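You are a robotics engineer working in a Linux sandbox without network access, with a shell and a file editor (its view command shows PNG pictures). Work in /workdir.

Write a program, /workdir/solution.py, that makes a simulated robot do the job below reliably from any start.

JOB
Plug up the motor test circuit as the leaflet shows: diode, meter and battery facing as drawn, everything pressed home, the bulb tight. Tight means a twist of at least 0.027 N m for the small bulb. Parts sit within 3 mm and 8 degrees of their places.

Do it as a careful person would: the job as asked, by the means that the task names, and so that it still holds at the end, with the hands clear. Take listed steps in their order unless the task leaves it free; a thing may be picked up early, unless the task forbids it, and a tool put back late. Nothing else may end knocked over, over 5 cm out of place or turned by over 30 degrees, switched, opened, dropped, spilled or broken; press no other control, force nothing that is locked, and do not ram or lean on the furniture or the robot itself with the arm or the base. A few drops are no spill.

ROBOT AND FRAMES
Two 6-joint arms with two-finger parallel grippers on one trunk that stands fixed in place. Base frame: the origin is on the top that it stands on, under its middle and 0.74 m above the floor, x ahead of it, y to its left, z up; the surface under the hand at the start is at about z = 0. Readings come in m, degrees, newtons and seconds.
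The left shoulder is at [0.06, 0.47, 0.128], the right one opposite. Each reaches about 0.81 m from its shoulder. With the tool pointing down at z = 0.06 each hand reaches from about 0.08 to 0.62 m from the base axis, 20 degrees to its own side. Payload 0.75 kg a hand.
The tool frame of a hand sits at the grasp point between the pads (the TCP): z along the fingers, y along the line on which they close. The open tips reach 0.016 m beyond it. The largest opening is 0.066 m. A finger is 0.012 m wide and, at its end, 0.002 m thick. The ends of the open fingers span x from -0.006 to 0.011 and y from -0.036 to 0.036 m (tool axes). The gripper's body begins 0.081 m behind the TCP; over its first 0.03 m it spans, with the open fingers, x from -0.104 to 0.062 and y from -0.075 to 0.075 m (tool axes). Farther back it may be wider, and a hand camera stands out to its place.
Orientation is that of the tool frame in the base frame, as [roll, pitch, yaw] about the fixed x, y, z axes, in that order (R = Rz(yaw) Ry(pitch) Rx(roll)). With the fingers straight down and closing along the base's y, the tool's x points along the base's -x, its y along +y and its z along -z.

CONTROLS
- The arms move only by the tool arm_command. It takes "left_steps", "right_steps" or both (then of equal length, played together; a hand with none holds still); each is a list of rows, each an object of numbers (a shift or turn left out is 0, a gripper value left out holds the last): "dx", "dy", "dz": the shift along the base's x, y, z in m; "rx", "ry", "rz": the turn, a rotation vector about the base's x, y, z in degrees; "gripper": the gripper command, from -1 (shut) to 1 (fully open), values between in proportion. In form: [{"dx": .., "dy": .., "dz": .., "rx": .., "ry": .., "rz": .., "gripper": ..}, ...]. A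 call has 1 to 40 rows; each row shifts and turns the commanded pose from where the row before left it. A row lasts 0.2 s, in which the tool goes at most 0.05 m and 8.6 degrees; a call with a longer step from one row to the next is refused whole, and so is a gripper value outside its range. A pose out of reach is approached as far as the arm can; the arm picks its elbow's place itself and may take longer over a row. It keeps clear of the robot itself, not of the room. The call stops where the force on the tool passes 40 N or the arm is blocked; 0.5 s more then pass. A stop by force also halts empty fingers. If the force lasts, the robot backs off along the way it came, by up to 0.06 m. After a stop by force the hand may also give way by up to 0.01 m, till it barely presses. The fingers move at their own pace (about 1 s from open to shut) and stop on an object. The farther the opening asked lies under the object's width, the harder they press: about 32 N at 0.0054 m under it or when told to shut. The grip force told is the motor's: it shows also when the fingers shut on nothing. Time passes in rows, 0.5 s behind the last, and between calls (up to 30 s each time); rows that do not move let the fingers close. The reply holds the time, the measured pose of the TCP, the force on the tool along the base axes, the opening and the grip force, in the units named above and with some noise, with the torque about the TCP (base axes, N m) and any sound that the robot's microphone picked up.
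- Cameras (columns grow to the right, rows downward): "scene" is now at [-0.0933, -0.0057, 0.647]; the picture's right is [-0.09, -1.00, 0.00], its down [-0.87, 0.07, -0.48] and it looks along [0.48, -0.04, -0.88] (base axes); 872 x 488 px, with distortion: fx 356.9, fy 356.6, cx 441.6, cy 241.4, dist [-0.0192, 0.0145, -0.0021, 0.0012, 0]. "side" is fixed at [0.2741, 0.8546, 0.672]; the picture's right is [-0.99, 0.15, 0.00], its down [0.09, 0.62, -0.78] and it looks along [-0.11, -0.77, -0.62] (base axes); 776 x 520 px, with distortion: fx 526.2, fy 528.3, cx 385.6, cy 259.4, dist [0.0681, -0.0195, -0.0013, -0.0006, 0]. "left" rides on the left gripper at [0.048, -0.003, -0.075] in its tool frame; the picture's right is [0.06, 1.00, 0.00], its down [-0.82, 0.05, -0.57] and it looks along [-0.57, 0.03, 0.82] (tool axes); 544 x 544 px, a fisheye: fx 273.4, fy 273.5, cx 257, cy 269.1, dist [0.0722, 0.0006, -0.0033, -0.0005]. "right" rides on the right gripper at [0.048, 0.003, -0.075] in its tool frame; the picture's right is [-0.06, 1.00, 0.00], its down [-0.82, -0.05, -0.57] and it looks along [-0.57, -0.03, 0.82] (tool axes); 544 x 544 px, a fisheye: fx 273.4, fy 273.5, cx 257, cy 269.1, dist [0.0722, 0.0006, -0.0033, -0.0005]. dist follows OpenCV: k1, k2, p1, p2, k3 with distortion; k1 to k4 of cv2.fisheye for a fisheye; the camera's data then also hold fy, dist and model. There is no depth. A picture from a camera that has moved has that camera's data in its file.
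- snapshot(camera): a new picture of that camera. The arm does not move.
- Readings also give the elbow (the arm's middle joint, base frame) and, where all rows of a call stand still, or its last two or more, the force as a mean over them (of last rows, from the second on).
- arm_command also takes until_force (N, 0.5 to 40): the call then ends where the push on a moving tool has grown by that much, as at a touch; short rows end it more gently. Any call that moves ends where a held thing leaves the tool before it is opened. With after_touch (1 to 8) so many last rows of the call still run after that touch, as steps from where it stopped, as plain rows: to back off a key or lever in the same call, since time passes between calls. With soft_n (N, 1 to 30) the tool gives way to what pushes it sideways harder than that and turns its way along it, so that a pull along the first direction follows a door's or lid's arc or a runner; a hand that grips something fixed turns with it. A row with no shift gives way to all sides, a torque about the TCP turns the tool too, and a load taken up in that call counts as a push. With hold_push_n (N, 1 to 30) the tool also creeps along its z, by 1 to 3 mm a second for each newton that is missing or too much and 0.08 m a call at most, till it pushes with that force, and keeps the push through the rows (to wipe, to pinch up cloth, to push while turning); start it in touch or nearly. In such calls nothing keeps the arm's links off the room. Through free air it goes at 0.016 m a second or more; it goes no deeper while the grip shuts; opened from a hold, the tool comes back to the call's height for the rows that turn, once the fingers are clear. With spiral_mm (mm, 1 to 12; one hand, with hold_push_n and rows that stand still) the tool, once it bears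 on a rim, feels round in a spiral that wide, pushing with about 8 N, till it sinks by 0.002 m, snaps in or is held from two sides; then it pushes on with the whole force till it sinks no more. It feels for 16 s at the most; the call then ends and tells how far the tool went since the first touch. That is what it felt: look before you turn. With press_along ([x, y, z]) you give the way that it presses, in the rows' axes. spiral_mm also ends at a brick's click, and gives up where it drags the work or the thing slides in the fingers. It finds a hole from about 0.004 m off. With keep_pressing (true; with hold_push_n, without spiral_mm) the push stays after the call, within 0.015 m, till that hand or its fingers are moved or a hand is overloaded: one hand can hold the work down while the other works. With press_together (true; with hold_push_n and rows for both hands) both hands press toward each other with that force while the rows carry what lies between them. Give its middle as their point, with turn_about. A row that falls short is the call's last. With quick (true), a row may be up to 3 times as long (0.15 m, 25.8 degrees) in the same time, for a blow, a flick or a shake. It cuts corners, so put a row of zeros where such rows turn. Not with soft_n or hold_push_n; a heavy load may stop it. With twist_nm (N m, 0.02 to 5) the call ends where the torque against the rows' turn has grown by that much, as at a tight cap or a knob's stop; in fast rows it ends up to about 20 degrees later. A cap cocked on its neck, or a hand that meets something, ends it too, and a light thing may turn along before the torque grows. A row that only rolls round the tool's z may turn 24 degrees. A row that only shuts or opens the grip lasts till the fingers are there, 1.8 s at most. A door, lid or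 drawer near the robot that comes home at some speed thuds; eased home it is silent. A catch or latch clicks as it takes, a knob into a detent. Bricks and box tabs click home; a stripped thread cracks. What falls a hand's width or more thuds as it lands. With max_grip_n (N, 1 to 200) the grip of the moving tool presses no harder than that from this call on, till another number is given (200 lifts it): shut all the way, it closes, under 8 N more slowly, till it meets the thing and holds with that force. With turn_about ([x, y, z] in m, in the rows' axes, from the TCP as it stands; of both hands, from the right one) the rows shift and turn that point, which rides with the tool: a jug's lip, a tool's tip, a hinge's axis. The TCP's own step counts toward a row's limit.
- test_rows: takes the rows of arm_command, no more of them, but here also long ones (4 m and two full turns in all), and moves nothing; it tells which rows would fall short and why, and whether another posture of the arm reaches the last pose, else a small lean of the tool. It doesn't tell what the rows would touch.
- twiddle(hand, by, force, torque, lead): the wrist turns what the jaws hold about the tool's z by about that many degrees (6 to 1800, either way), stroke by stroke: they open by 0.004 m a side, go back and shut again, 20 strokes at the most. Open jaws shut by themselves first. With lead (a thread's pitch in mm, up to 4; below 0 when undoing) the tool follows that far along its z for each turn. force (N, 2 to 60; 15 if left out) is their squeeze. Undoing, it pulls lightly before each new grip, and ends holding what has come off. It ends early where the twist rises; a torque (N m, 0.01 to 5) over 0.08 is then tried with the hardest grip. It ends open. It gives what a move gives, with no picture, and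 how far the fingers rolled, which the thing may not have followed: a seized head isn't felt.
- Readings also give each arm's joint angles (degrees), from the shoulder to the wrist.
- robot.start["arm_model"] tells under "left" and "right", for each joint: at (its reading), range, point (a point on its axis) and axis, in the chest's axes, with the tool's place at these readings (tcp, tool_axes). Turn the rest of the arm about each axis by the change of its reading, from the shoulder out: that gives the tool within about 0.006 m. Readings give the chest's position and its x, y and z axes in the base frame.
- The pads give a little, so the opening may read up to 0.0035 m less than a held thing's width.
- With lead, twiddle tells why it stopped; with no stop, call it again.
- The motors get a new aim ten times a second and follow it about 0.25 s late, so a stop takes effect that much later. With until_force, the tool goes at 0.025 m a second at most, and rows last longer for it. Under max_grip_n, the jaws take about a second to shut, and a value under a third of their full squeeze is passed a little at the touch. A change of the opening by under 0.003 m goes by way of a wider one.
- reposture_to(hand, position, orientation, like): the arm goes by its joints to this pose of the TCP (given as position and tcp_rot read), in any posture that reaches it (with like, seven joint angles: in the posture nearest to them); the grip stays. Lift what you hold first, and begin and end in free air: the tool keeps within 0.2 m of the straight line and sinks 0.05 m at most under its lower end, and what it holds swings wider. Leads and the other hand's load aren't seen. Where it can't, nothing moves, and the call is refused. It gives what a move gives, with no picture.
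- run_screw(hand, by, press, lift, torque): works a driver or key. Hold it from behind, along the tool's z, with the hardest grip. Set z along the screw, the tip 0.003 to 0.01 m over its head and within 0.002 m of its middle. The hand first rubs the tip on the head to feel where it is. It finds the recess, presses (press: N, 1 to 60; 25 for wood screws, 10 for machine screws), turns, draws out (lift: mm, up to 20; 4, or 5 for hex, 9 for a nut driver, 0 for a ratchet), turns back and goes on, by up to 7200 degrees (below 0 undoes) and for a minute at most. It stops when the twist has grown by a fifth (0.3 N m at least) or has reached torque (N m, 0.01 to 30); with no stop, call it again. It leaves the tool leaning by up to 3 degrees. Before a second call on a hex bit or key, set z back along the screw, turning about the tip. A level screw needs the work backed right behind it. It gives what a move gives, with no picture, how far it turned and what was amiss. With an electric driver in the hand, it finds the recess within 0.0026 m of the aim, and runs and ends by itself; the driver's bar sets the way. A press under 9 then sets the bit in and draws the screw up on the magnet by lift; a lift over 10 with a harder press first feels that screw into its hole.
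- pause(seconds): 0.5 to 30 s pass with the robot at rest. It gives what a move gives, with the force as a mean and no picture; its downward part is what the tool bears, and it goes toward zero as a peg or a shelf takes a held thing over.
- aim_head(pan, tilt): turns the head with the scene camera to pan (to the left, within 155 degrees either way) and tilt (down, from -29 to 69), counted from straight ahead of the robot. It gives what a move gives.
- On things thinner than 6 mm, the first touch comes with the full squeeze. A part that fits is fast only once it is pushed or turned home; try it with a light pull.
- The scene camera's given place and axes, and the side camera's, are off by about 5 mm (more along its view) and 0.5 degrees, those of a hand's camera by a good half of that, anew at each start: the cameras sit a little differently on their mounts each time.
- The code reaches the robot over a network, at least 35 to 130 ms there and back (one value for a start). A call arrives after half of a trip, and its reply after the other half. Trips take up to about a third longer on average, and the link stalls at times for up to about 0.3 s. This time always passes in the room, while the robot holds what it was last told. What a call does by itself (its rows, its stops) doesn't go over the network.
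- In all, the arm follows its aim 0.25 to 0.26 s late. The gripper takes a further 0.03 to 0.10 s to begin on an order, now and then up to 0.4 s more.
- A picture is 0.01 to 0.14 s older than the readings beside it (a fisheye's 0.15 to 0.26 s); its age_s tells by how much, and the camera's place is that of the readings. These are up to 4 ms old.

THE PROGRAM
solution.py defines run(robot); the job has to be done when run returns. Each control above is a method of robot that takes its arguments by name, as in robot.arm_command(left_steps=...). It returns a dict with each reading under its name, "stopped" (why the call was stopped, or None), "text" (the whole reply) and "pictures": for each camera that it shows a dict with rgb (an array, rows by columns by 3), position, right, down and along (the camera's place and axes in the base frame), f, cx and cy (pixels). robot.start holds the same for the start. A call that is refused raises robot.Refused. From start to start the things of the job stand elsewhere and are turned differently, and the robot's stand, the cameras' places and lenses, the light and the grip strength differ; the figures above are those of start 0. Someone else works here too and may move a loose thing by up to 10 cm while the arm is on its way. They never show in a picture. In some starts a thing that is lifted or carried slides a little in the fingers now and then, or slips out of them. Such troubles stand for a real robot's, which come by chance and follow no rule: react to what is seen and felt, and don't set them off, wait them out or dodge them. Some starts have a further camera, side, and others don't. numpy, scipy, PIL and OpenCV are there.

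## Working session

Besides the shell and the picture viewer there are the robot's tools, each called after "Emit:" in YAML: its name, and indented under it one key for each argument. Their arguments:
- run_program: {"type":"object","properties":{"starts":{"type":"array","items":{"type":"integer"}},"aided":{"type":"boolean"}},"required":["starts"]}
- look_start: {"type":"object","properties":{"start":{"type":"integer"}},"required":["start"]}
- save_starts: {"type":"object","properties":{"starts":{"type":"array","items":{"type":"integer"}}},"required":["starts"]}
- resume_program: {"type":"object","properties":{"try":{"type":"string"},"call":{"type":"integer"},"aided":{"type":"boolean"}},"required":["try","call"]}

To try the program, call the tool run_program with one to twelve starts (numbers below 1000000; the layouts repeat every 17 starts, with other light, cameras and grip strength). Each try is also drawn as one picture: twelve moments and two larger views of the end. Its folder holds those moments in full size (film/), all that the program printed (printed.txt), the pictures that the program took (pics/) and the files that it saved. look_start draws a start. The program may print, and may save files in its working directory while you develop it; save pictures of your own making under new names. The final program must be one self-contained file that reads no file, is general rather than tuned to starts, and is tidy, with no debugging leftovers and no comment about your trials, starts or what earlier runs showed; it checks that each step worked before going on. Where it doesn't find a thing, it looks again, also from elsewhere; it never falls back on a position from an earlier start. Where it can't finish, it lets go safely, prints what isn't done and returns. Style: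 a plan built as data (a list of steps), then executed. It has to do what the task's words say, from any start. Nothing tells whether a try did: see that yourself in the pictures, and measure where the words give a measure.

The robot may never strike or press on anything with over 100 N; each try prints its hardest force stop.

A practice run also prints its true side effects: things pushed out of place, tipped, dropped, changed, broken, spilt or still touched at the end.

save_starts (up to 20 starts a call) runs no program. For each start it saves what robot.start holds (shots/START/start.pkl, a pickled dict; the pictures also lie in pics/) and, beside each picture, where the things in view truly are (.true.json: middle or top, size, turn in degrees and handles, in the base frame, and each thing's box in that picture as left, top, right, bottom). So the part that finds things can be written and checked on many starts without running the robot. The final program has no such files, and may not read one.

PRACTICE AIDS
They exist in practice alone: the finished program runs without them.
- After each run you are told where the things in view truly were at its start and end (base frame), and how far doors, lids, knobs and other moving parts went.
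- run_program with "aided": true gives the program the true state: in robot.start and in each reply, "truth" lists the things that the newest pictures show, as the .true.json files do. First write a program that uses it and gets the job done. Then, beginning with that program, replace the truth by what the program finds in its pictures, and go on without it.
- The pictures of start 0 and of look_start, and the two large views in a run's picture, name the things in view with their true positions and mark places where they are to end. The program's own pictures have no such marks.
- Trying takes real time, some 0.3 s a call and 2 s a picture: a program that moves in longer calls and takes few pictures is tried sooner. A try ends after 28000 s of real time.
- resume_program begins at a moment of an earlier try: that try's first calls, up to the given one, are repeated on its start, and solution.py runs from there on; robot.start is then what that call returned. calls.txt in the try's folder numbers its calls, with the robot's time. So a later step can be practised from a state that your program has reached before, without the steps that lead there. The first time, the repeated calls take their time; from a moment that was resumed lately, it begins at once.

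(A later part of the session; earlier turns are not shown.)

View /workdir/v/a.png

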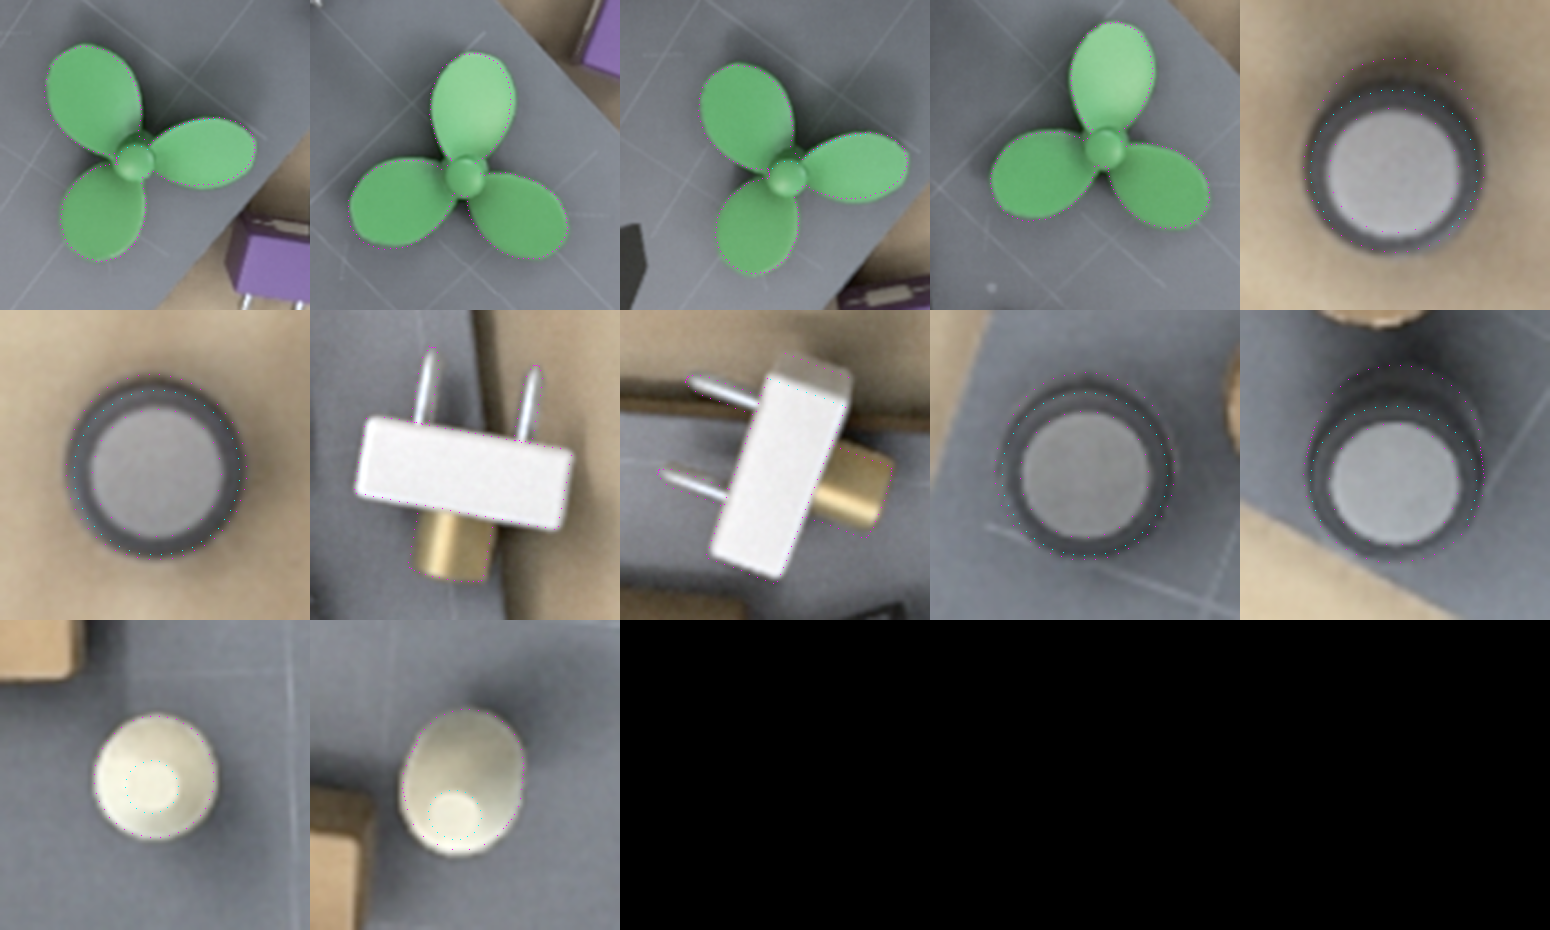

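```bash
cd /workdir/dev; wc -l src/*; cat src/10_head.py src/20_body.py src/30_parts.py
```

```text
  121 src/10_head.py
  191 src/20_body.py
  104 src/30_parts.py
   37 src/35_hand.py
  371 src/40_vision.py
  212 src/50_arm.py
  153 src/55_calib.py
   33 src/58_survey.py
  119 src/60_space.py
  185 src/70_grasp.py
  170 src/80_job.py
 1696 total
"""Plugs up the motor test circuit in the order of its leaflet.

The arms are first calibrated against the sockets of the board.  Each part is then found by
its colour, measured by fitting its model to pictures of the hand cameras, picked up, passed
from hand to hand until it is held the right way up, set in its place and pressed home.
Poses are 4 x 4 matrices in the bench frame: the table top under the middle of the board,
x ahead, y to the left, z up.  Lengths are in metres, those of the models in millimetres.
"""
import copy
import heapq
import itertools
from dataclasses import dataclass, field
from functools import cache, cached_property

import cv2
import numpy as np
from scipy.ndimage import gaussian_filter
from scipy.optimize import least_squares
from scipy.spatial import ConvexHull
from scipy.spatial.transform import Rotation

MM = 0.001
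DEG = np.pi / 180
HANDS = ("left", "right")
OTHER = {"left": "right", "right": "left"}
X, Y, Z = np.eye(3)
inverse = np.linalg.inv


class Setback(Exception):
    """Something did not go as meant; the step can be begun again."""


# ---------------------------------------------------------------- poses

def turn(vector):
    return cv2.Rodrigues(np.asarray(vector, float))[0]


def turn_vector(rotation):
    return Rotation.from_matrix(rotation[:3, :3]).as_rotvec()


def pose(rotation=np.eye(3), place=(0, 0, 0)):
    matrix = np.eye(4)
    matrix[:3, :3], matrix[:3, 3] = rotation, place
    return matrix


def shift(places):
    matrices = np.zeros(np.shape(places)[:-1] + (4, 4)) + np.eye(4)
    matrices[..., :3, 3] = places
    return matrices


def apply(matrices, points):
    origins = matrices[..., None, :3, 3] if matrices.ndim > 2 else matrices[:3, 3]
    return points @ np.swapaxes(matrices[..., :3, :3], -1, -2) + origins


def about(axis, angles):
    """The poses turned by each of the angles about the x, y or z axis."""
    matrices = np.zeros(np.shape(angles) + (4, 4)) + np.eye(4)
    i, j = (np.argmax(axis) + 1) % 3, (np.argmax(axis) + 2) % 3
    matrices[..., i, i] = matrices[..., j, j] = np.cos(angles)
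    matrices[..., j, i], matrices[..., i, j] = np.sin(angles), -np.sin(angles)
    return matrices


def products(*choices):
    """All products of one pose out of each of the choices, in their order."""
    poses = np.eye(4)[None]
    for choice in choices:
        poses = (poses[:, None] @ np.reshape(choice, (1, -1, 4, 4))).reshape(-1, 4, 4)
    return poses


def unit(vectors):
    return vectors / np.maximum(np.linalg.norm(vectors, axis=-1, keepdims=True), 1e-12)


def axes_from(z, y):
    """The rotation with this z axis, and its y axis as near to the given one as can be."""
    z = unit(np.asarray(z, float))
    y = unit(y - z * (y @ z))
    return np.array([np.cross(y, z), y, z]).T


def nudge(vector):
    """The pose of a shift (first three numbers) and a turn (last three)."""
    return pose(turn(vector[3:]), vector[:3])


def as_vector(matrix):
    return np.r_[matrix[:3, 3], turn_vector(matrix)]


def angle(a, b):
    return np.arccos(np.clip((np.sum(a[:3, :3] * b[:3, :3]) - 1) / 2, -1, 1))


def distance(a, b):
    return np.linalg.norm(a[:3, 3] - b[:3, 3])


def between(a, b, share):
    rotation = turn(share * turn_vector(b[:3, :3] @ a[:3, :3].T)) @ a[:3, :3]
    return pose(rotation, a[:3, 3] + share * (b[:3, 3] - a[:3, 3]))


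def sphere(count):
    """Directions spread evenly all round."""
    z = 1 - (2 * np.arange(count) + 1) / count
    around = np.arange(count) * np.pi * (3 - np.sqrt(5))
    return np.c_[np.sqrt(1 - z * z) * np.cos(around), np.sqrt(1 - z * z) * np.sin(around), z]


def lattice(*axes):
    return np.stack(np.meshgrid(*axes, indexing="ij"), -1).reshape(-1, len(axes))


# ---------------------------------------------------------------- solid models

@dataclass
class Piece:
    """A convex solid: a stack of rings of corners, anticlockwise and from the bottom up."""
    rings: np.ndarray
    colour: str = ""
    bevel: float = 0.0


def stack(*floors, colour="", bevel=0.0):
    rings = [[(x, y, z) for x, y in outline] for outline, z in floors]
    return Piece(np.array(rings, float) * MM, colour, bevel * MM)


def prism(outline, bottom, top, colour="", bevel=0.0):
    return stack((outline, bottom), (outline, top), colour=colour, bevel=bevel)


def rectangle(length, width, x=0.0, y=0.0):
    return [(x + i * length / 2, y + j * width / 2) for i, j in ((-1, -1), (1, -1), (1, 1), (-1, 1))]


def box(length, width, bottom, top, colour="", x=0.0, y=0.0, bevel=0.0):
    return prism(rectangle(length, width, x, y), bottom, top, colour, bevel)


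def lathe(profile, colour="", x=0.0, y=0.0, sides=16):
    around = (np.arange(sides) + 0.5) * 2 * np.pi / sides
    rings = [np.c_[x + r * np.cos(around), y + r * np.sin(around), np.full(sides, z)] for r, z in profile]
    return Piece(np.array(rings) * MM, colour)


def mark(outline, level, colour="white"):
    return prism(outline, level, level + 0.1, colour)


def moved(piece, matrix):
    return Piece(apply(matrix, piece.rings), piece.colour, piece.bevel)


SIGHTS = sphere(300)


class Solid:
    """A union of convex pieces, given by the planes of their faces and each piece's first face."""

    def __init__(self, normals, levels, firsts):
        self.normals, self.levels, self.firsts = normals, levels, firsts

    def gaps(self, points):
        """How far the points lie outside the solid; below zero inside."""
        heights = self.normals @ points.reshape(-1, 3).T - self.levels[:, None]
        tops = [heights[a:b].max(0) for a, b in zip(self.firsts, [*self.firsts[1:], None])]
        return np.min(tops, 0).reshape(points.shape[:-1])

    def hits(self, eye, points, margin=0.0):
        """Where the rays from the eye enter each piece, as a share of the way to the points."""
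        slopes = (points - eye) @ self.normals.T
        shares = (self.levels + margin - self.normals @ eye) / np.where(slopes == 0, 1e-12, slopes)
        enter = np.maximum.reduceat(np.where(slopes < 0, shares, -np.inf), self.firsts, axis=-1)
        leave = np.minimum.reduceat(np.where(slopes >= 0, shares, np.inf), self.firsts, axis=-1)
        return np.where((enter < leave) & (leave > 0), enter, np.inf)

    def at(self, place):
        normals = self.normals @ place[:3, :3].T
        return Solid(normals, self.levels + normals @ place[:3, 3], self.firsts)

    def near(self, point, radius):
        """Those of the pieces that come within the radius of the point, and at least one."""
        gaps = np.maximum.reduceat(self.normals @ point - self.levels, self.firsts)
        counts = np.diff([*self.firsts, len(self.levels)])
        keep = gaps <= max(radius, gaps.min())
        faces = np.repeat(keep, counts)
        return Solid(self.normals[faces], self.levels[faces], np.cumsum(counts[keep]) - counts[keep])


def joined(solids):
    starts = np.cumsum([0] + [len(solid.levels) for solid in solids])
    return Solid(np.vstack([solid.normals for solid in solids]), np.hstack([solid.levels for solid in solids]),
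                 np.hstack([solid.firsts + start for solid, start in zip(solids, starts)]))


class Body(Solid):
    """A solid with colours, and with points strewn over its edges and faces."""

    def __init__(self, *pieces, spacing=1.5 * MM):
        self.pieces, self.spacing = pieces, spacing
        self.faces = [(index, corners) for index, piece in enumerate(pieces) for corners in self.facets(piece)]
        normals = unit(np.array([np.cross(c, np.roll(c, -1, 0)).sum(0) for _, c in self.faces]))
        super().__init__(normals, np.array([np.max(c @ n) for (_, c), n in zip(self.faces, normals)]),
                         np.searchsorted([index for index, _ in self.faces], np.arange(len(pieces))))
        self.corners = np.vstack([piece.rings.reshape(-1, 3) for piece in pieces])
        self.colours = np.array([piece.colour for piece in pieces] + [""])
        self.bevels = np.array([piece.bevel for piece in pieces])
        self.middle = (self.corners.min(0) + self.corners.max(0)) / 2
        self.radius = np.linalg.norm(self.corners - self.middle, axis=1).max()

    @staticmethod
    def facets(piece):
        rings = piece.rings
        yield rings[0, ::-1]
        yield rings[-1]
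        for low, high in zip(rings, rings[1:]):
            for i in range(len(low)):
                yield np.array([low[i - 1], low[i], high[i], high[i - 1]])

    def first_piece(self, eye, points):
        """The piece that the eye sees in the direction of each point, or -1."""
        shares = self.hits(eye, points)
        return np.where(np.isfinite(shares.min(-1)), shares.argmin(-1), -1)

    @cached_property
    def cloud(self):
        """Points all over the body, to test it against other solids."""
        return np.vstack([self.corners, self.edges[0], self.skin[0]])

    @cached_property
    def edges(self):
        """Points on the edges: place, direction, the two faces' normals, piece and length."""
        waiting, rows = {}, []
        for (index, corners), normal in zip(self.faces, self.normals):
            for a, b in zip(corners, np.roll(corners, -1, 0)):
                other = waiting.pop((index, b.tobytes(), a.tobytes()), None)
                length = np.linalg.norm(b - a)
                if other is None:
                    waiting[index, a.tobytes(), b.tobytes()] = normal
                elif length > 0.3 * MM:
                    count = max(1, round(length / self.spacing))
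                    rows += [np.r_[a + (b - a) * (i + 0.5) / count, (b - a) / length, normal, other, index,
                                   length / count] for i in range(count)]
        rows = np.array(rows)
        return rows[:, 0:3], rows[:, 3:6], rows[:, 6:9], rows[:, 9:12], rows[:, 12].astype(int), rows[:, 13]

    def outline(self, eye):
        """The edges seen from the eye: points, outward directions, whether on a rim, lengths, colours."""
        points, along, first, second, piece, length = self.edges
        sight = unit(points - eye)
        facing = np.sum(first * sight, 1), np.sum(second * sight, 1)
        rim = (facing[0] < 0) != (facing[1] < 0)
        fold = (np.maximum(*facing) < -0.12) & (np.sum(first * second, 1) < 0.6)
        across = np.cross(along, sight)
        slant = np.linalg.norm(across, axis=1)
        keep = (rim | fold) & (slant > 0.3)
        points, piece, rim, ridge, length = (a[keep] for a in (points, piece, rim, first + second, length * slant))
        out = unit(across[keep] * np.sum(across[keep] * ridge, 1, keepdims=True))
        bevel = self.bevels[piece, None]
        points = points + bevel * (np.where(rim[:, None], out, unit(ridge)) - 1.25 * ridge)
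        inner, outer = (self.first_piece(eye, points + side * out) for side in (-0.45 * MM, 0.45 * MM + bevel))
        keep = (inner == piece) & np.where(rim, self.colours[outer] != self.colours[piece], outer == piece)
        return points[keep], out[keep], rim[keep], length[keep] / MM, self.colours[piece[keep]]

    @cached_property
    def skin(self):
        """Points on the open faces: place, normal, piece and area."""
        rows = []
        for index, piece in enumerate(self.pieces):
            fans = [(c[0], c[i], c[i + 1]) for j, c in self.faces if j == index for i in range(1, len(c) - 1)]
            a, b, c = np.array(fans).transpose(1, 0, 2)
            normals = np.cross(b - a, c - a)
            areas = np.linalg.norm(normals, axis=1) / 2
            count = int(np.clip(areas.sum() / (2 * self.spacing) ** 2, 24, 320))
            k = np.arange(count) + 0.5
            fan = np.searchsorted(np.cumsum(areas), k * areas.sum() / count)
            u, v = k * 0.754878 % 1, k * 0.569840 % 1
            u, v = np.where(u + v > 1, [1 - u, 1 - v], [u, v])[..., None]
            places = a[fan] + u * (b - a)[fan] + v * (c - a)[fan]
            rows.append(np.c_[places, unit(normals[fan]), np.full(count, index), np.full(count, areas.sum() / count)])
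        rows = np.vstack(rows)
        rows = rows[self.gaps(rows[:, :3] + 0.05 * MM * rows[:, 3:6]) > 0]
        return rows[:, 0:3], rows[:, 3:6], rows[:, 6].astype(int), rows[:, 7]

    @cached_property
    def exposure(self):
        """For each of the SIGHTS, the area that each point of the skin shows."""
        places, normals, _, areas = self.skin
        free = [self.hits(self.middle + 0.15 * d, places + 0.05 * MM * normals).min(1) > 0.9999 for d in SIGHTS]
        return (np.maximum(SIGHTS @ normals.T, 0) * areas / MM ** 2 * free).astype(np.float32)

    @cached_property
    def sketches(self):
        """For each of the SIGHTS, some points of the outline with outward directions and weights."""
        rows = []
        for direction in SIGHTS:
            points, out, rim, length, colour = self.outline(self.middle + 0.15 * direction)
            weight = np.cumsum(length * np.where(rim, 1, 0.5) * np.where(colour == "steel", 0.7, 1))
            chosen = np.searchsorted(weight, (np.arange(80) + 0.5) * weight[-1] / 80)
            rows.append(np.c_[points[chosen], out[chosen], np.full(80, weight[-1] / 80)])
        return np.float32(rows)


# ---------------------------------------------------------------- the parts

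@dataclass(eq=False)
class Kind:
    """A sort of part.  Its origin is in the middle of the face on which it sits, z up."""
    name: str
    body: Body
    core: np.ndarray
    symmetry: int = 2
    squeeze: float = 200

    @property
    def colour(self):
        return self.body.pieces[0].colour

    @property
    def chief_colours(self):
        return {"meter": ("teal", "white"), "battery": ("orange", "label")}.get(self.name, (self.colour,))

    @property
    def reach(self):
        return np.linalg.norm(self.body.corners - self.core, axis=1).max()

    @property
    def girth(self):
        """The mean size of the first and chief piece."""
        return max(np.ptp(self.body.pieces[0].rings, axis=(0, 1)).mean(), self.body.radius * 0.7)

    @cached_property
    def attitudes(self):
        """Rotations that cover all ways in which the part can lie."""
        spins = np.arange(0, 360 / self.symmetry, 18) if self.symmetry else [0]
        return np.array([axes_from(d, Z) @ turn(spin * DEG * Z) for d in sphere(130) for spin in spins])

    @cached_property
    def resting(self):
        """The rotations in which the part can lie on a level surface."""
        ups = [X, Z, -Z]
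        if self.symmetry:
            hull = ConvexHull(self.body.corners)
            a, b, c = hull.points[hull.simplices].transpose(1, 0, 2)
            areas = np.linalg.norm(np.cross(b - a, c - a), axis=1) / 2
            ups += [-X, Y, -Y]
            for i in np.argsort(-areas):
                up = -hull.equations[i, :3]
                if areas[i] > 150 * MM ** 2 and abs(up[0]) < 0.1 and np.max(np.array(ups) @ up) < np.cos(4 * DEG):
                    ups.append(up)
        return np.array([turn(yaw * DEG * Z) @ axes_from(up, np.roll(up, 1) + 0.1).T
                         for up in ups for yaw in range(0, 360, 10 if self.symmetry or up[0] else 360)])


def plug(name, length, width, height, colour, *more, symmetry=2, core=None):
    pins = [lathe([(0.7, -13.8), (1.75, -11), (1.75, 0)], "steel", x=x, sides=10) for x in (-9.5, 9.5)]
    body = Body(box(length, width, 0, height, colour, bevel=0.8), *pins, *more)
    return Kind(name, body, (core or height / 2) * MM * Z, symmetry)


def blade(bearing):
    around = np.arange(14) * 2 * np.pi / 14
    outline = np.c_[18.9 + 15.5 * np.cos(around), 12.1 * np.sin(around) * (1 + 0.1 * np.cos(around))]
    return moved(prism(outline, -0.4, 0.4, "lime"), about(Z, bearing * DEG) @ shift(3.75 * MM * Z) @ about(X, 20 * DEG))


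LINK = plug("link", 32, 14, 22, "black", mark(rectangle(26, 1.4), 22))
DIODE = plug("diode", 36, 20, 22, "blue", mark(rectangle(9, 1.8, x=-10.5), 22),
             mark([(-6, -6.5), (5, 0), (-6, 6.5)], 22), mark(rectangle(2.6, 13, x=6.3), 22),
             mark(rectangle(7.4, 1.8, x=11.3), 22), symmetry=1)
RESISTOR = plug("resistor", 36, 20, 22, "purple", mark(rectangle(16, 8), 22),
                mark(rectangle(7, 1.8, x=-11.5), 22), mark(rectangle(7, 1.8, x=11.5), 22))
FUSE = plug("fuse", 36, 20, 22, "green", mark(rectangle(30, 1.8), 22),
            *[mark(rectangle(16, 1.4, y=y), 22) for y in (-3.6, 3.6)],
            *[mark(rectangle(1.4, 5.8, x=x), 22) for x in (-7.3, 7.3)])
METER = plug("meter", 46, 34, 24, "teal", mark(rectangle(40.5, 21, y=3.7), 24), symmetry=1)
HOLDER = plug("bulb holder", 36, 20, 14, "white", lathe([(7, 14), (7, 26)], "brass"))
CONTROL = plug("speed control", 36, 30, 20, "yellow", lathe([(3, 20), (3, 29), (1.8, 32)], "steel", sides=12))
MOTOR = plug("motor", 38, 34, 14, "red", lathe([(14, 14), (14, 52)], "steel", sides=24),
             lathe([(5, 52), (5, 54)], "steel", sides=12), lathe([(1, 54), (1, 66)], "steel", sides=8))
BATTERY = plug("battery", 56, 30, 12, "orange", box(45, 26, 12, 29, "label", x=-1.5, bevel=1.0),
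               mark(rectangle(12.6, 24.6, x=-17.1), 29, "black"), mark(rectangle(2.4, 24.6, x=19.2), 29, "black"),
               lathe([(5.6, 29), (5.6, 29.1)], "cream", x=11.5, y=-4.2),
               *[box(3.4, 7, 17, 24, "steel", x=22.7, y=y) for y in (-6.3, 6.3)], symmetry=1, core=13)
BULB = Kind("bulb", Body(lathe([(7.5, 0), (7.7, 9), (6.6, 14.5), (3.2, 19)], "cream", sides=20),
                         lathe([(3, -9), (4.2, -7.5), (4.2, 0)], "steel", sides=12)), 9 * MM * Z, 0, 12)
KNOB = Kind("knob", Body(lathe([(10.9, 0), (10.9, 13), (9.9, 15)], "black", sides=24),
                         lathe([(7.7, 15), (7.7, 15.1)], "steel", sides=24)), 7.5 * MM * Z, 0)
PROPELLER = Kind("propeller", Body(lathe([(5, 0), (5, 8.5), (3.5, 10.5)], "lime"), *map(blade, (0, 120, 240))),
                 5 * MM * Z, 3)

# ---------------------------------------------------------------- the bench

BOARD_TOP = 36 * MM
SOCKETS = lattice([56, 0, -56], [108, 36, -36, -108], [36]).reshape(3, 4, 3) * MM
BLOCKS = lattice([90, 20, -50], [-320, -230, 230, 320], [28]) * MM
FIXTURE = Body(box(290, 740, -20, 12, x=-13), box(180, 300, 0, 36), box(192, 84, 0, 26), box(60, 314, 0, 26),
               *[box(22, 40, 0, z, x=x, y=y) for x, y, z in BLOCKS / MM],
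               lathe([(11, 0), (11, 26)], x=-120, y=230, sides=8), box(3000, 3000, -100, 0))
# The leaflet on its stand, and a keep-out bank for whatever lies on either side of it.
BACKDROP = Body(stack((rectangle(215, 430, x=272), 0), (rectangle(55, 430, x=345), 275)),
                stack((rectangle(300, 1300, x=350), 0), (rectangle(260, 1300, x=370), 110)))
# The camera's pole and the feet of the arms, in the robot's base frame.
STANDS = Body(lathe([(55, 0), (55, 25)], sides=8), lathe([(25, 0), (25, 700)], sides=8),
              *[lathe([(r, 0), (r, top)], x=60, y=y, sides=8) for y in (-470, 470) for r, top in ((110, 8), (72, 165))])
```

```bash
cd /workdir/dev; cat src/35_hand.py src/40_vision.py
```

```text
# ---------------------------------------------------------------- the hands

WIDEST = 66 * MM
TIP = np.array([2.75, 0, 16]) * MM
TIP_WIDTH = 11.5 * MM


def finger(side):
    """A finger in the tool's frame, with the hand shut: a wedge that grows from its tip."""
    sections = ((-45, -10, 23, 24), (16, -3, 8.5, 2))
    wedge = stack(*[(rectangle(high - low, thick, (low + high) / 2, side * thick / 2), z)
                    for z, low, high, thick in sections])
    return Body(wedge, box(46, 26, -81, -42, x=11, y=side * 13), spacing=4 * MM)


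FINGERS = {side: finger(side) for side in (-1, 1)}
PALM = Body(box(70, 150, -125, -78, x=5), box(106, 56, -135, -78, x=-53), box(34, 36, -110, -65, x=47),
            box(90, 90, -235, -125), spacing=14 * MM)
LIMB = Body(box(70, 70, 40, 335), spacing=35 * MM)


def finger_solid(opening):
    return joined([body.at(shift(side * opening / 2 * Y)) for side, body in FINGERS.items()])


def hand_solid(opening):
    return joined([finger_solid(opening), PALM])


def finger_cloud(opening):
    return np.vstack([body.cloud + side * opening / 2 * Y for side, body in FINGERS.items()])


def hand_cloud(opening):
    return np.vstack([finger_cloud(opening), PALM.cloud])


# ---------------------------------------------------------------- pictures

# Means of log(red / green), log(blue / green) and log(brightness / the board's), then the
# spreads in saturation, in hue and in brightness.
COLOURS = {
    "black": ((0.015, -0.01, -1.14), (0.08, 0.025, 0.23)),
    "white": ((0.005, -0.01, -0.03), (0.05, 0.02, 0.27)),
    "steel": ((0.005, -0.01, -0.45), (0.1, 0.04, 0.36)),
    "brass": ((0.12, -0.33, -0.52), (0.08, 0.03, 0.36)),
    "cream": ((0.03, -0.12, -0.17), (0.04, 0.018, 0.26)),
    "blue": ((-0.3, 0.36, -0.85), (0.16, 0.04, 0.26)),
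    "purple": ((0.21, 0.42, -0.8), (0.13, 0.04, 0.3)),
    "green": ((-0.44, -0.33, -0.75), (0.15, 0.06, 0.24)),
    "lime": ((-0.55, -0.46, -0.58), (0.11, 0.035, 0.22)),
    "teal": ((-0.47, 0.0, -0.65), (0.16, 0.05, 0.24)),
    "yellow": ((0.18, -0.82, -0.58), (0.18, 0.04, 0.25)),
    "red": ((0.68, -0.06, -0.96), (0.18, 0.06, 0.3)),
    "orange": ((0.54, -0.39, -0.6), (0.13, 0.04, 0.24)),
    "label": ((0.49, -0.38, -0.54), (0.28, 0.07, 0.3)),
}


def tones(rgb):
    red, green, blue = np.log(np.moveaxis(rgb, -1, 0) + 0.07)
    return np.stack([red - green, blue - green, np.log(rgb.mean(-1) + 0.07)], -1)


def density(tone, colour):
    mean, spread = (np.float32(v) for v in COLOURS[colour])
    c, s = unit(mean[:2])
    squares = np.sum(((tone - mean) @ np.float32([[c, -s, 0], [s, c, 0], [0, 0, 1]]) / spread) ** 2, -1)
    return (1 + squares / 8) ** -5.5 / (14 * spread.prod())


def commonness(tone, around):
    """How common each pixel's colour is among the pixels around."""
    low, step, count = np.array([-1.1, -1.3, -2.2]), np.array([0.04, 0.04, 0.06]), 56
    cells = np.clip((tone - low) / step, 0, count - 1).astype(int) @ [count * count, count, 1]
    tally = np.bincount(cells[around], minlength=count ** 3).reshape((count,) * 3).astype(np.float32)
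    return np.float32(gaussian_filter(tally, 0.7).ravel()[cells] / max(around.sum(), 1) / step.prod() + 0.3)


def colour_odds(tone, usual, colour):
    return np.float32(np.minimum(np.log(density(tone, colour) / usual + 0.05), 3))


def sample(image, places):
    """The image's values at these (column, row) places."""
    rows = np.float32(places).reshape(len(places), -1, 2)
    return cv2.remap(image, rows, None, cv2.INTER_LINEAR).reshape(places.shape[:-1] + image.shape[2:])


class View:
    """A picture, the pose of its camera and the solids that may be in the way of it."""

    def __init__(self, picture, camera, white, blockers=(), slack=0.7 * MM):
        self.rgb, self.camera, self.white = picture["rgb"], camera, np.float32(white)
        self.blockers, self.slack = blockers, slack
        self.focus = np.array([picture["f"], picture.get("fy", picture["f"])])
        self.centre = np.array([picture["cx"], picture["cy"]])
        self.bend = np.r_[picture.get("dist", ()), np.zeros(5)]
        self.fisheye = picture.get("model") == "fisheye"

    @property
    def eye(self):
        return self.camera[:3, 3]

    def pixels(self, points, camera=None):
        x, y, z = np.moveaxis(apply(inverse(self.camera if camera is None else camera), points), -1, 0)
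        k = self.bend
        if self.fisheye:
            radius = np.maximum(np.hypot(x, y), 1e-9)
            off = np.arctan2(radius, z)
            gain = off * np.polyval([k[3], k[2], k[1], k[0], 1], off * off) / radius
            u, v = x * gain, y * gain
        else:
            x, y = x / np.maximum(z, 1e-3), y / np.maximum(z, 1e-3)
            square = x * x + y * y
            gain = np.polyval([k[4], k[1], k[0], 1], square)
            u = x * gain + 2 * k[2] * x * y + k[3] * (square + 2 * x * x)
            v = y * gain + 2 * k[3] * x * y + k[2] * (square + 2 * y * y)
        return np.stack([u, v], -1) * self.focus + self.centre

    def shows(self, points, margin=1.0 * MM):
        """Whether the points lie in the picture with nothing known in front of them."""
        pixels = self.pixels(points)
        free = np.all((pixels > 3) & (pixels < np.array(self.rgb.shape[1::-1]) - 4), -1)
        free &= unit(points - self.eye) @ self.camera[:3, 2] > np.cos((53 if self.fisheye else 60) * DEG)
        for solid in self.blockers:
            free &= solid.hits(self.eye, points, margin).min(-1) > 1
        return free

    def colours(self, points):
        """The colours seen at a grid of points, the board's white being 1."""
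        return cv2.remap(self.rgb, self.pixels(points).astype(np.float32), None, cv2.INTER_CUBIC) / self.white

    def grid_shows(self, points, stride, margin=2 * MM):
        free = self.shows(points[stride // 2::stride, stride // 2::stride], margin).astype(np.uint8)
        return cv2.resize(free, points.shape[1::-1], interpolation=cv2.INTER_NEAREST) > 0


class Patch:
    """The part of a view round a point, as a plain camera aimed at that point would show it."""
    PITCH = 0.33 * MM

    def __init__(self, view, point, radius):
        self.view = view
        self.frame = pose(axes_from(point - view.eye, view.camera[:3, 1]), view.eye)
        depth = np.linalg.norm(point - view.eye)
        self.focus = depth / self.PITCH
        self.half = int((radius + 22 * MM) / self.PITCH)
        steps = np.arange(-self.half, self.half + 1) * self.PITCH
        across, down = np.meshgrid(steps, steps)
        points = apply(self.frame, np.stack([across, down, np.full_like(down, depth)], -1))
        rgb = view.colours(points)
        self.light = cv2.GaussianBlur(rgb ** 2.2, (0, 0), 0.7)
        self.free = view.grid_shows(points, 5)
        self.tone = tones(cv2.GaussianBlur(rgb, (0, 0), 1.0))
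        self.usual = commonness(self.tone, self.free & (np.hypot(across, down) > radius + 3 * MM))
        self.known = {}

    def odds(self, colour):
        """For each pixel, the log odds that it shows this colour and not the surroundings."""
        if colour not in self.known:
            self.known[colour] = colour_odds(self.tone, self.usual, colour) * self.free
        return self.known[colour]

    @cached_property
    def edge_odds(self):
        """For eight directions, one image under the other: the log odds of an edge near each pixel."""
        light = cv2.GaussianBlur(self.light, (0, 0), 0.8)
        gx, gy = (cv2.Sobel(light, cv2.CV_32F, *order, scale=0.25) for order in ((1, 0), (0, 1)))
        slope = np.sqrt(np.sum(gx * gx + gy * gy, -1))
        way = 0.5 * np.arctan2(2 * np.sum(gx * gy, -1), np.sum(gx * gx - gy * gy, -1))
        here = np.indices(slope.shape)[::-1].transpose(1, 2, 0)
        step = np.stack([np.cos(way), np.sin(way)], -1)
        peak = (slope >= sample(slope, here + step)) & (slope > sample(slope, here - step))
        contrast = slope / (2.6 * light.mean(-1) + 0.05)
        strength = peak * contrast ** 2 / (contrast ** 2 + 0.1 ** 2)
        near = [cv2.GaussianBlur(np.float32(strength * np.cos(way - k * np.pi / 8) ** 12), (0, 0), 2.6) for k in range(8)]
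        return np.vstack([np.log(0.3 + 5 * np.minimum(6.5 * n, 1)) * self.free for n in near])

    def blobs(self, kind):
        """For each pixel, how much of the part's chief colours lies round it."""
        odds = np.maximum.reduce([self.odds(colour) for colour in kind.chief_colours])
        return cv2.GaussianBlur(np.clip(odds, -1, 2), (0, 0), kind.girth / 3 / self.PITCH)

    def pixels(self, local):
        return local[..., :2] * (float(self.focus) / local[..., 2:]) + self.half


# ---------------------------------------------------------------- measuring a part

def quick_scores(body, patches, rotations, places, moves=np.zeros((1, 3)), edges=True, stride=1):
    """How well the body agrees with the pictures, for many poses and many shifts of each."""
    points, _, piece, _ = (a[::stride] for a in body.skin)
    colours = body.colours[piece]
    scores = np.zeros((len(rotations), len(moves)), np.float32)
    for patch in patches:
        toward = np.einsum("nji,nj->ni", rotations, patch.view.eye - places) - body.middle
        sight = np.argmax(toward @ SIGHTS.T, 1)
        local = inverse(patch.frame)
        turned, origins = np.float32(local[:3, :3] @ rotations).transpose(0, 2, 1), np.float32(apply(local, places))
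        slides = np.float32(patch.pixels(origins.mean(0) + moves @ local[:3, :3].T) - patch.pixels(origins.mean(0)))
        pixels = patch.pixels(np.float32(points) @ turned + origins[:, None])
        areas = 0.06 * stride * body.exposure[sight, ::stride]
        layers = [(patch.odds(c), pixels[:, colours == c], areas[:, colours == c]) for c in set(colours)]
        if edges:
            sketch = body.sketches[sight]
            pixels = patch.pixels(sketch[..., :3] @ turned + origins[:, None])
            out = sketch[..., 3:6] @ turned
            pixels[..., 1] += np.round(np.arctan2(out[..., 1], out[..., 0]) * 8 / np.pi) % 8 * len(patch.free)
            layers.append((patch.edge_odds, pixels, sketch[..., 6]))
        for image, pixels, weights in layers:
            for i, slide in enumerate(slides):
                scores[:, i] += np.einsum("ij,ij->i", sample(image, pixels + slide), weights)
    return scores / len(patches)


class Outline:
    """The edges that a body in a given pose shows in a patch, and the edges found near them."""

    def __init__(self, body, place, patch, offset, reach):
        self.patch = patch
        outline = body.outline(apply(inverse(place), patch.view.eye))
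        shown = patch.view.shows(apply(place, outline[0]))
        self.points, out, self.rim, self.length, self.colour = (a[shown] for a in outline)
        if shown.any():
            self.search(place, out, offset, reach)

    def search(self, place, out, offset, reach):
        patch = self.patch
        local = inverse(patch.frame) @ place
        self.start = patch.pixels(apply(local, self.points)) + offset
        along = patch.pixels(apply(local, self.points + 0.3 * MM * out)) + offset - self.start
        self.normal = unit(along)
        steps = np.arange(-reach - 2, reach + 3)
        lines = self.start[:, None] + steps[:, None] * self.normal[:, None]
        side = self.normal[:, None, ::-1] * [1, -1]
        light = sum(sample(patch.light, lines + k * side) for k in (-1.5, 0, 1.5)) / 3
        slope = np.linalg.norm(light[:, 2:] - light[:, :-2], axis=-1)
        before, here, after = slope[:, :-2], slope[:, 1:-1], slope[:, 2:]
        peak = (here >= before) & (here > after)
        self.places = steps[2:-2] + peak * (before - after) / np.minimum(2 * (before - 2 * here + after), -1e-9)
        contrast = here / (2.6 * light[:, 2:-2].mean(-1) + 0.05)
        self.strength = peak * contrast ** 2 / (contrast ** 2 + np.where(self.rim, 0.12, 0.08)[:, None] ** 2)
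        for colour in set(self.colour):
            these = self.colour == colour
            chance = 1 / (1 + np.exp(-sample(patch.odds(colour), lines[these])))
            inside, outside = chance[:, :-4], chance[:, 4:]
            fitting = np.where(self.rim[these, None], (0.15 + inside) * (1.3 - outside), inside * outside)
            self.strength[these] *= np.minimum(fitting, 1) if colour not in ("steel", "label") else 0.3 + 0.5 * fitting

    def misses(self, place, offset):
        """How far each edge found lies from the body's edge, in pixels, and the body's points."""
        seen = apply(inverse(self.patch.frame) @ place, self.points)
        now = np.sum((self.patch.pixels(seen) + offset - self.start) * self.normal, 1)
        return self.places - now[:, None], seen

    def pull(self, place, offset, blur, pivot):
        """Rows of the least squares problem in a shift and a turn about the pivot."""
        misses, seen = self.misses(place, offset)
        weights = self.strength * np.exp(-0.5 * (misses / blur) ** 2)
        total = weights.sum(1)
        target = (weights * misses).sum(1) / (total + 1e-9)
        gradient = np.c_[self.normal, -np.sum(self.normal * seen[:, :2], 1) / seen[:, 2]]
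        gradient = (gradient * self.patch.focus / seen[:, 2:]) @ self.patch.frame[:3, :3].T
        rows = np.c_[gradient, np.cross(apply(place, self.points) - pivot, gradient), self.normal]
        return rows, target, total / (total + 0.15) * self.length * np.where(self.rim, 1, 0.5) / (blur ** 2 * 2)

    def support(self, place, offset):
        """The log odds that these edges are there, and the share of the outline that was found."""
        misses, _ = self.misses(place, offset)
        found = np.max(self.strength * np.exp(-0.5 * (misses / 1.3) ** 2), 1)
        floor = np.where(self.rim & ~np.isin(self.colour, ("steel", "label")), 0.25, 0.6)
        rim = self.length * self.rim
        return self.length @ np.log(floor + 5 * found), rim @ np.minimum(found / 0.3, 1), rim.sum()


@dataclass
class Fit:
    place: np.ndarray
    score: float = -np.inf
    share: float = 0.0
    length: float = 0.0


LOOSE = np.diag(np.r_[[1 / (8 * MM)] * 3, [1 / (25 * DEG)] * 3] ** 2)
COARSE = ((14, (6, 5, 4)), (9, (3.5, 3, 2.2)))
FINE = ((6, (2.2, 1.8, 1.4)), (4, (1.2, 1.0, 1.0)))


def fit_edges(kind, patches, place, stages=COARSE + FINE, belief=None):
    """Draws a pose onto the edges in the pictures.  A belief is a pose and its firmness."""
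    body = kind.body
    expected, firmness = belief or (place, LOOSE)
    offsets = np.zeros((len(patches), 2))
    size = 6 + offsets.size
    outlines = []
    for reach, blurs in stages:
        outlines = [(i, Outline(body, place, patch, offsets[i], reach)) for i, patch in enumerate(patches)]
        outlines = [(i, outline) for i, outline in outlines if len(outline.points)]
        for blur in blurs:
            pivot = apply(place, kind.core)
            error = np.r_[apply(expected, kind.core) - pivot, turn_vector(expected @ inverse(place))]
            normal, right = np.zeros((size, size)), np.zeros(size)
            normal[:6, :6], right[:6] = firmness, firmness @ error
            for i, patch in enumerate(patches):
                own = [6 + 2 * i, 7 + 2 * i]
                normal[own, own] = (Patch.PITCH / patch.view.slack) ** 2
                right[own] = -normal[own, own] * offsets[i]
            for i, outline in outlines:
                rows, target, weight = outline.pull(place, offsets[i], blur, pivot)
                own = np.r_[:6, 6 + 2 * i, 7 + 2 * i]
                normal[np.ix_(own, own)] += rows.T * weight @ rows
                right[own] += rows.T * weight @ target
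            step = np.linalg.solve(normal, right)
            place = shift(pivot) @ nudge(step[:6]) @ shift(-pivot) @ place
            offsets += step[6:].reshape(-1, 2)
    if not outlines:
        return Fit(place)
    odds, found, length = np.sum([outline.support(place, offsets[i]) for i, outline in outlines], 0)
    strain = sum(np.sum((o * Patch.PITCH / p.view.slack) ** 2) for o, p in zip(offsets, patches))
    colours = quick_scores(body, patches, place[None, :3, :3], place[None, :3, 3], edges=False)[0, 0]
    return Fit(place, (odds - 2 * strain) / len(patches) + colours, found / max(length, 1), length / len(patches))


def alike(kind, a, b, limit):
    """Whether two rotations differ by less than the limit, but for the part's symmetry."""
    if not kind.symmetry:
        return a[:3, 2] @ b[:3, 2] > np.cos(limit)
    return any(angle(a, b[:3, :3] @ turn(2 * np.pi * i / kind.symmetry * Z)) < limit for i in range(kind.symmetry))


def floor_cost(kind, place):
    """A penalty for a pose in which the part would sink into the bench or float above it."""
    gap = FIXTURE.gaps(apply(place, kind.body.corners)).min()
    return min(1.2 * max(abs(gap) / MM - 2, 0) ** 2, 60)


def floors_near(point):
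    """The heights of the surfaces that a part near this point may lie on."""
    spots = point * [1, 1, 0] + lattice([-0.015, 0, 0.015], [-0.015, 0, 0.015], [0])
    return {round(1 - FIXTURE.hits(spot + Z, spot[None]).min(), 4) for spot in spots}


def best_shifts(kind, patches, rotations, places, moves):
    scores = quick_scores(kind.body, patches, rotations, places, moves, stride=3)
    return rotations, places + moves[scores.argmax(1)], scores.max(1)


def distinct(kind, rotations, places, scores, count):
    starts = []
    for i in np.argsort(-scores):
        if not any(alike(kind, rotations[i], start, 24 * DEG) for start in starts):
            starts.append(pose(rotations[i], places[i]))
        if len(starts) == count:
            break
    return starts


def settled(kind, patches, fit):
    """The fit with the part flat on the bench, if the pictures allow that."""
    ups = kind.resting[:, 2]
    up = unit(fit.place[2, :3] * [1, 1, 0]) if not kind.symmetry and abs(fit.place[2, 2]) < 0.3 else \
        ups[np.argmax(ups @ fit.place[2, :3])]
    core = apply(fit.place, kind.core)
    flat = shift(core) @ pose(turn(np.cross(fit.place[:3, :3] @ up, Z))) @ shift(-core) @ fit.place
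    gap = min((apply(flat, kind.body.corners)[:, 2].min() - floor for floor in floors_near(core)), key=abs)
    if up @ fit.place[2, :3] < np.cos(14 * DEG) or abs(gap) > 7 * MM:
        return fit
    flat = shift(-gap * Z) @ flat
    firmness = np.diag(1 / np.array([8 * MM, 8 * MM, 0.25 * MM, 0.3 * DEG, 0.3 * DEG, 25 * DEG]) ** 2)
    level = fit_edges(kind, patches, flat, COARSE[1:] + FINE, (flat, firmness))
    level.score += 20
    return max(fit, level, key=lambda f: f.score)


def search_pose(kind, views, point, spread=12 * MM):
    """The fits, best first, of a part that lies somewhere near this point in any attitude."""
    body, core = kind.body, kind.core
    patches = [Patch(view, point, kind.reach) for view in views]
    steps = np.arange(-spread, spread + MM, 2 * MM)
    lowest = np.min(body.corners @ kind.resting[:, 2].T, 0)
    level = []
    for floor in floors_near(point):
        places = np.c_[point[:2] - (kind.resting @ core)[:, :2], floor - lowest]
        level.append(best_shifts(kind, patches, kind.resting, places, lattice(steps, steps, [0])))
    starts = distinct(kind, *map(np.concatenate, zip(*level)), 6)
    points = point + lattice(steps, steps, steps)
    points = points[FIXTURE.gaps(points) > 3 * MM]
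    blob = points[np.argmax(sum(sample(p.blobs(kind), p.pixels(apply(inverse(p.frame), points))) for p in patches))]
    rotations, places = kind.attitudes, blob - kind.attitudes @ core
    for keep, step in ((500, 3.5 * MM), (150, 2.5 * MM), (None, 1.2 * MM)):
        moves = step * (lattice(*[[-1, 0, 1]] * 3) if len(rotations) < 600 else np.r_[np.eye(3), -np.eye(3), [0 * Z]])
        rotations, places, scores = best_shifts(kind, patches, rotations, places, moves)
        best = np.argsort(-scores)[:keep]
        rotations, places, scores = rotations[best], places[best], scores[best]
    starts += distinct(kind, rotations, places, scores, 6)
    fits = [fit_edges(kind, patches, start, COARSE[1:] + FINE) for start in starts]
    best = max(fits, key=lambda fit: fit.score - floor_cost(kind, fit.place))
    quarters = [turn(k * 90 * DEG * axis) for axis in np.eye(3) for k in (1, 2, 3)]
    fits += [fit_edges(kind, patches, best.place @ shift(core) @ pose(q) @ shift(-core)) for q in quarters
             if not alike(kind, np.eye(3), q, DEG)]
    fits = sorted(fits, key=lambda fit: floor_cost(kind, fit.place) - fit.score)[:6]
    fits = [settled(kind, patches, fit) for fit in fits]
    for fit in fits:
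        fit.score -= floor_cost(kind, fit.place)
    return sorted(fits, key=lambda fit: -fit.score)
```

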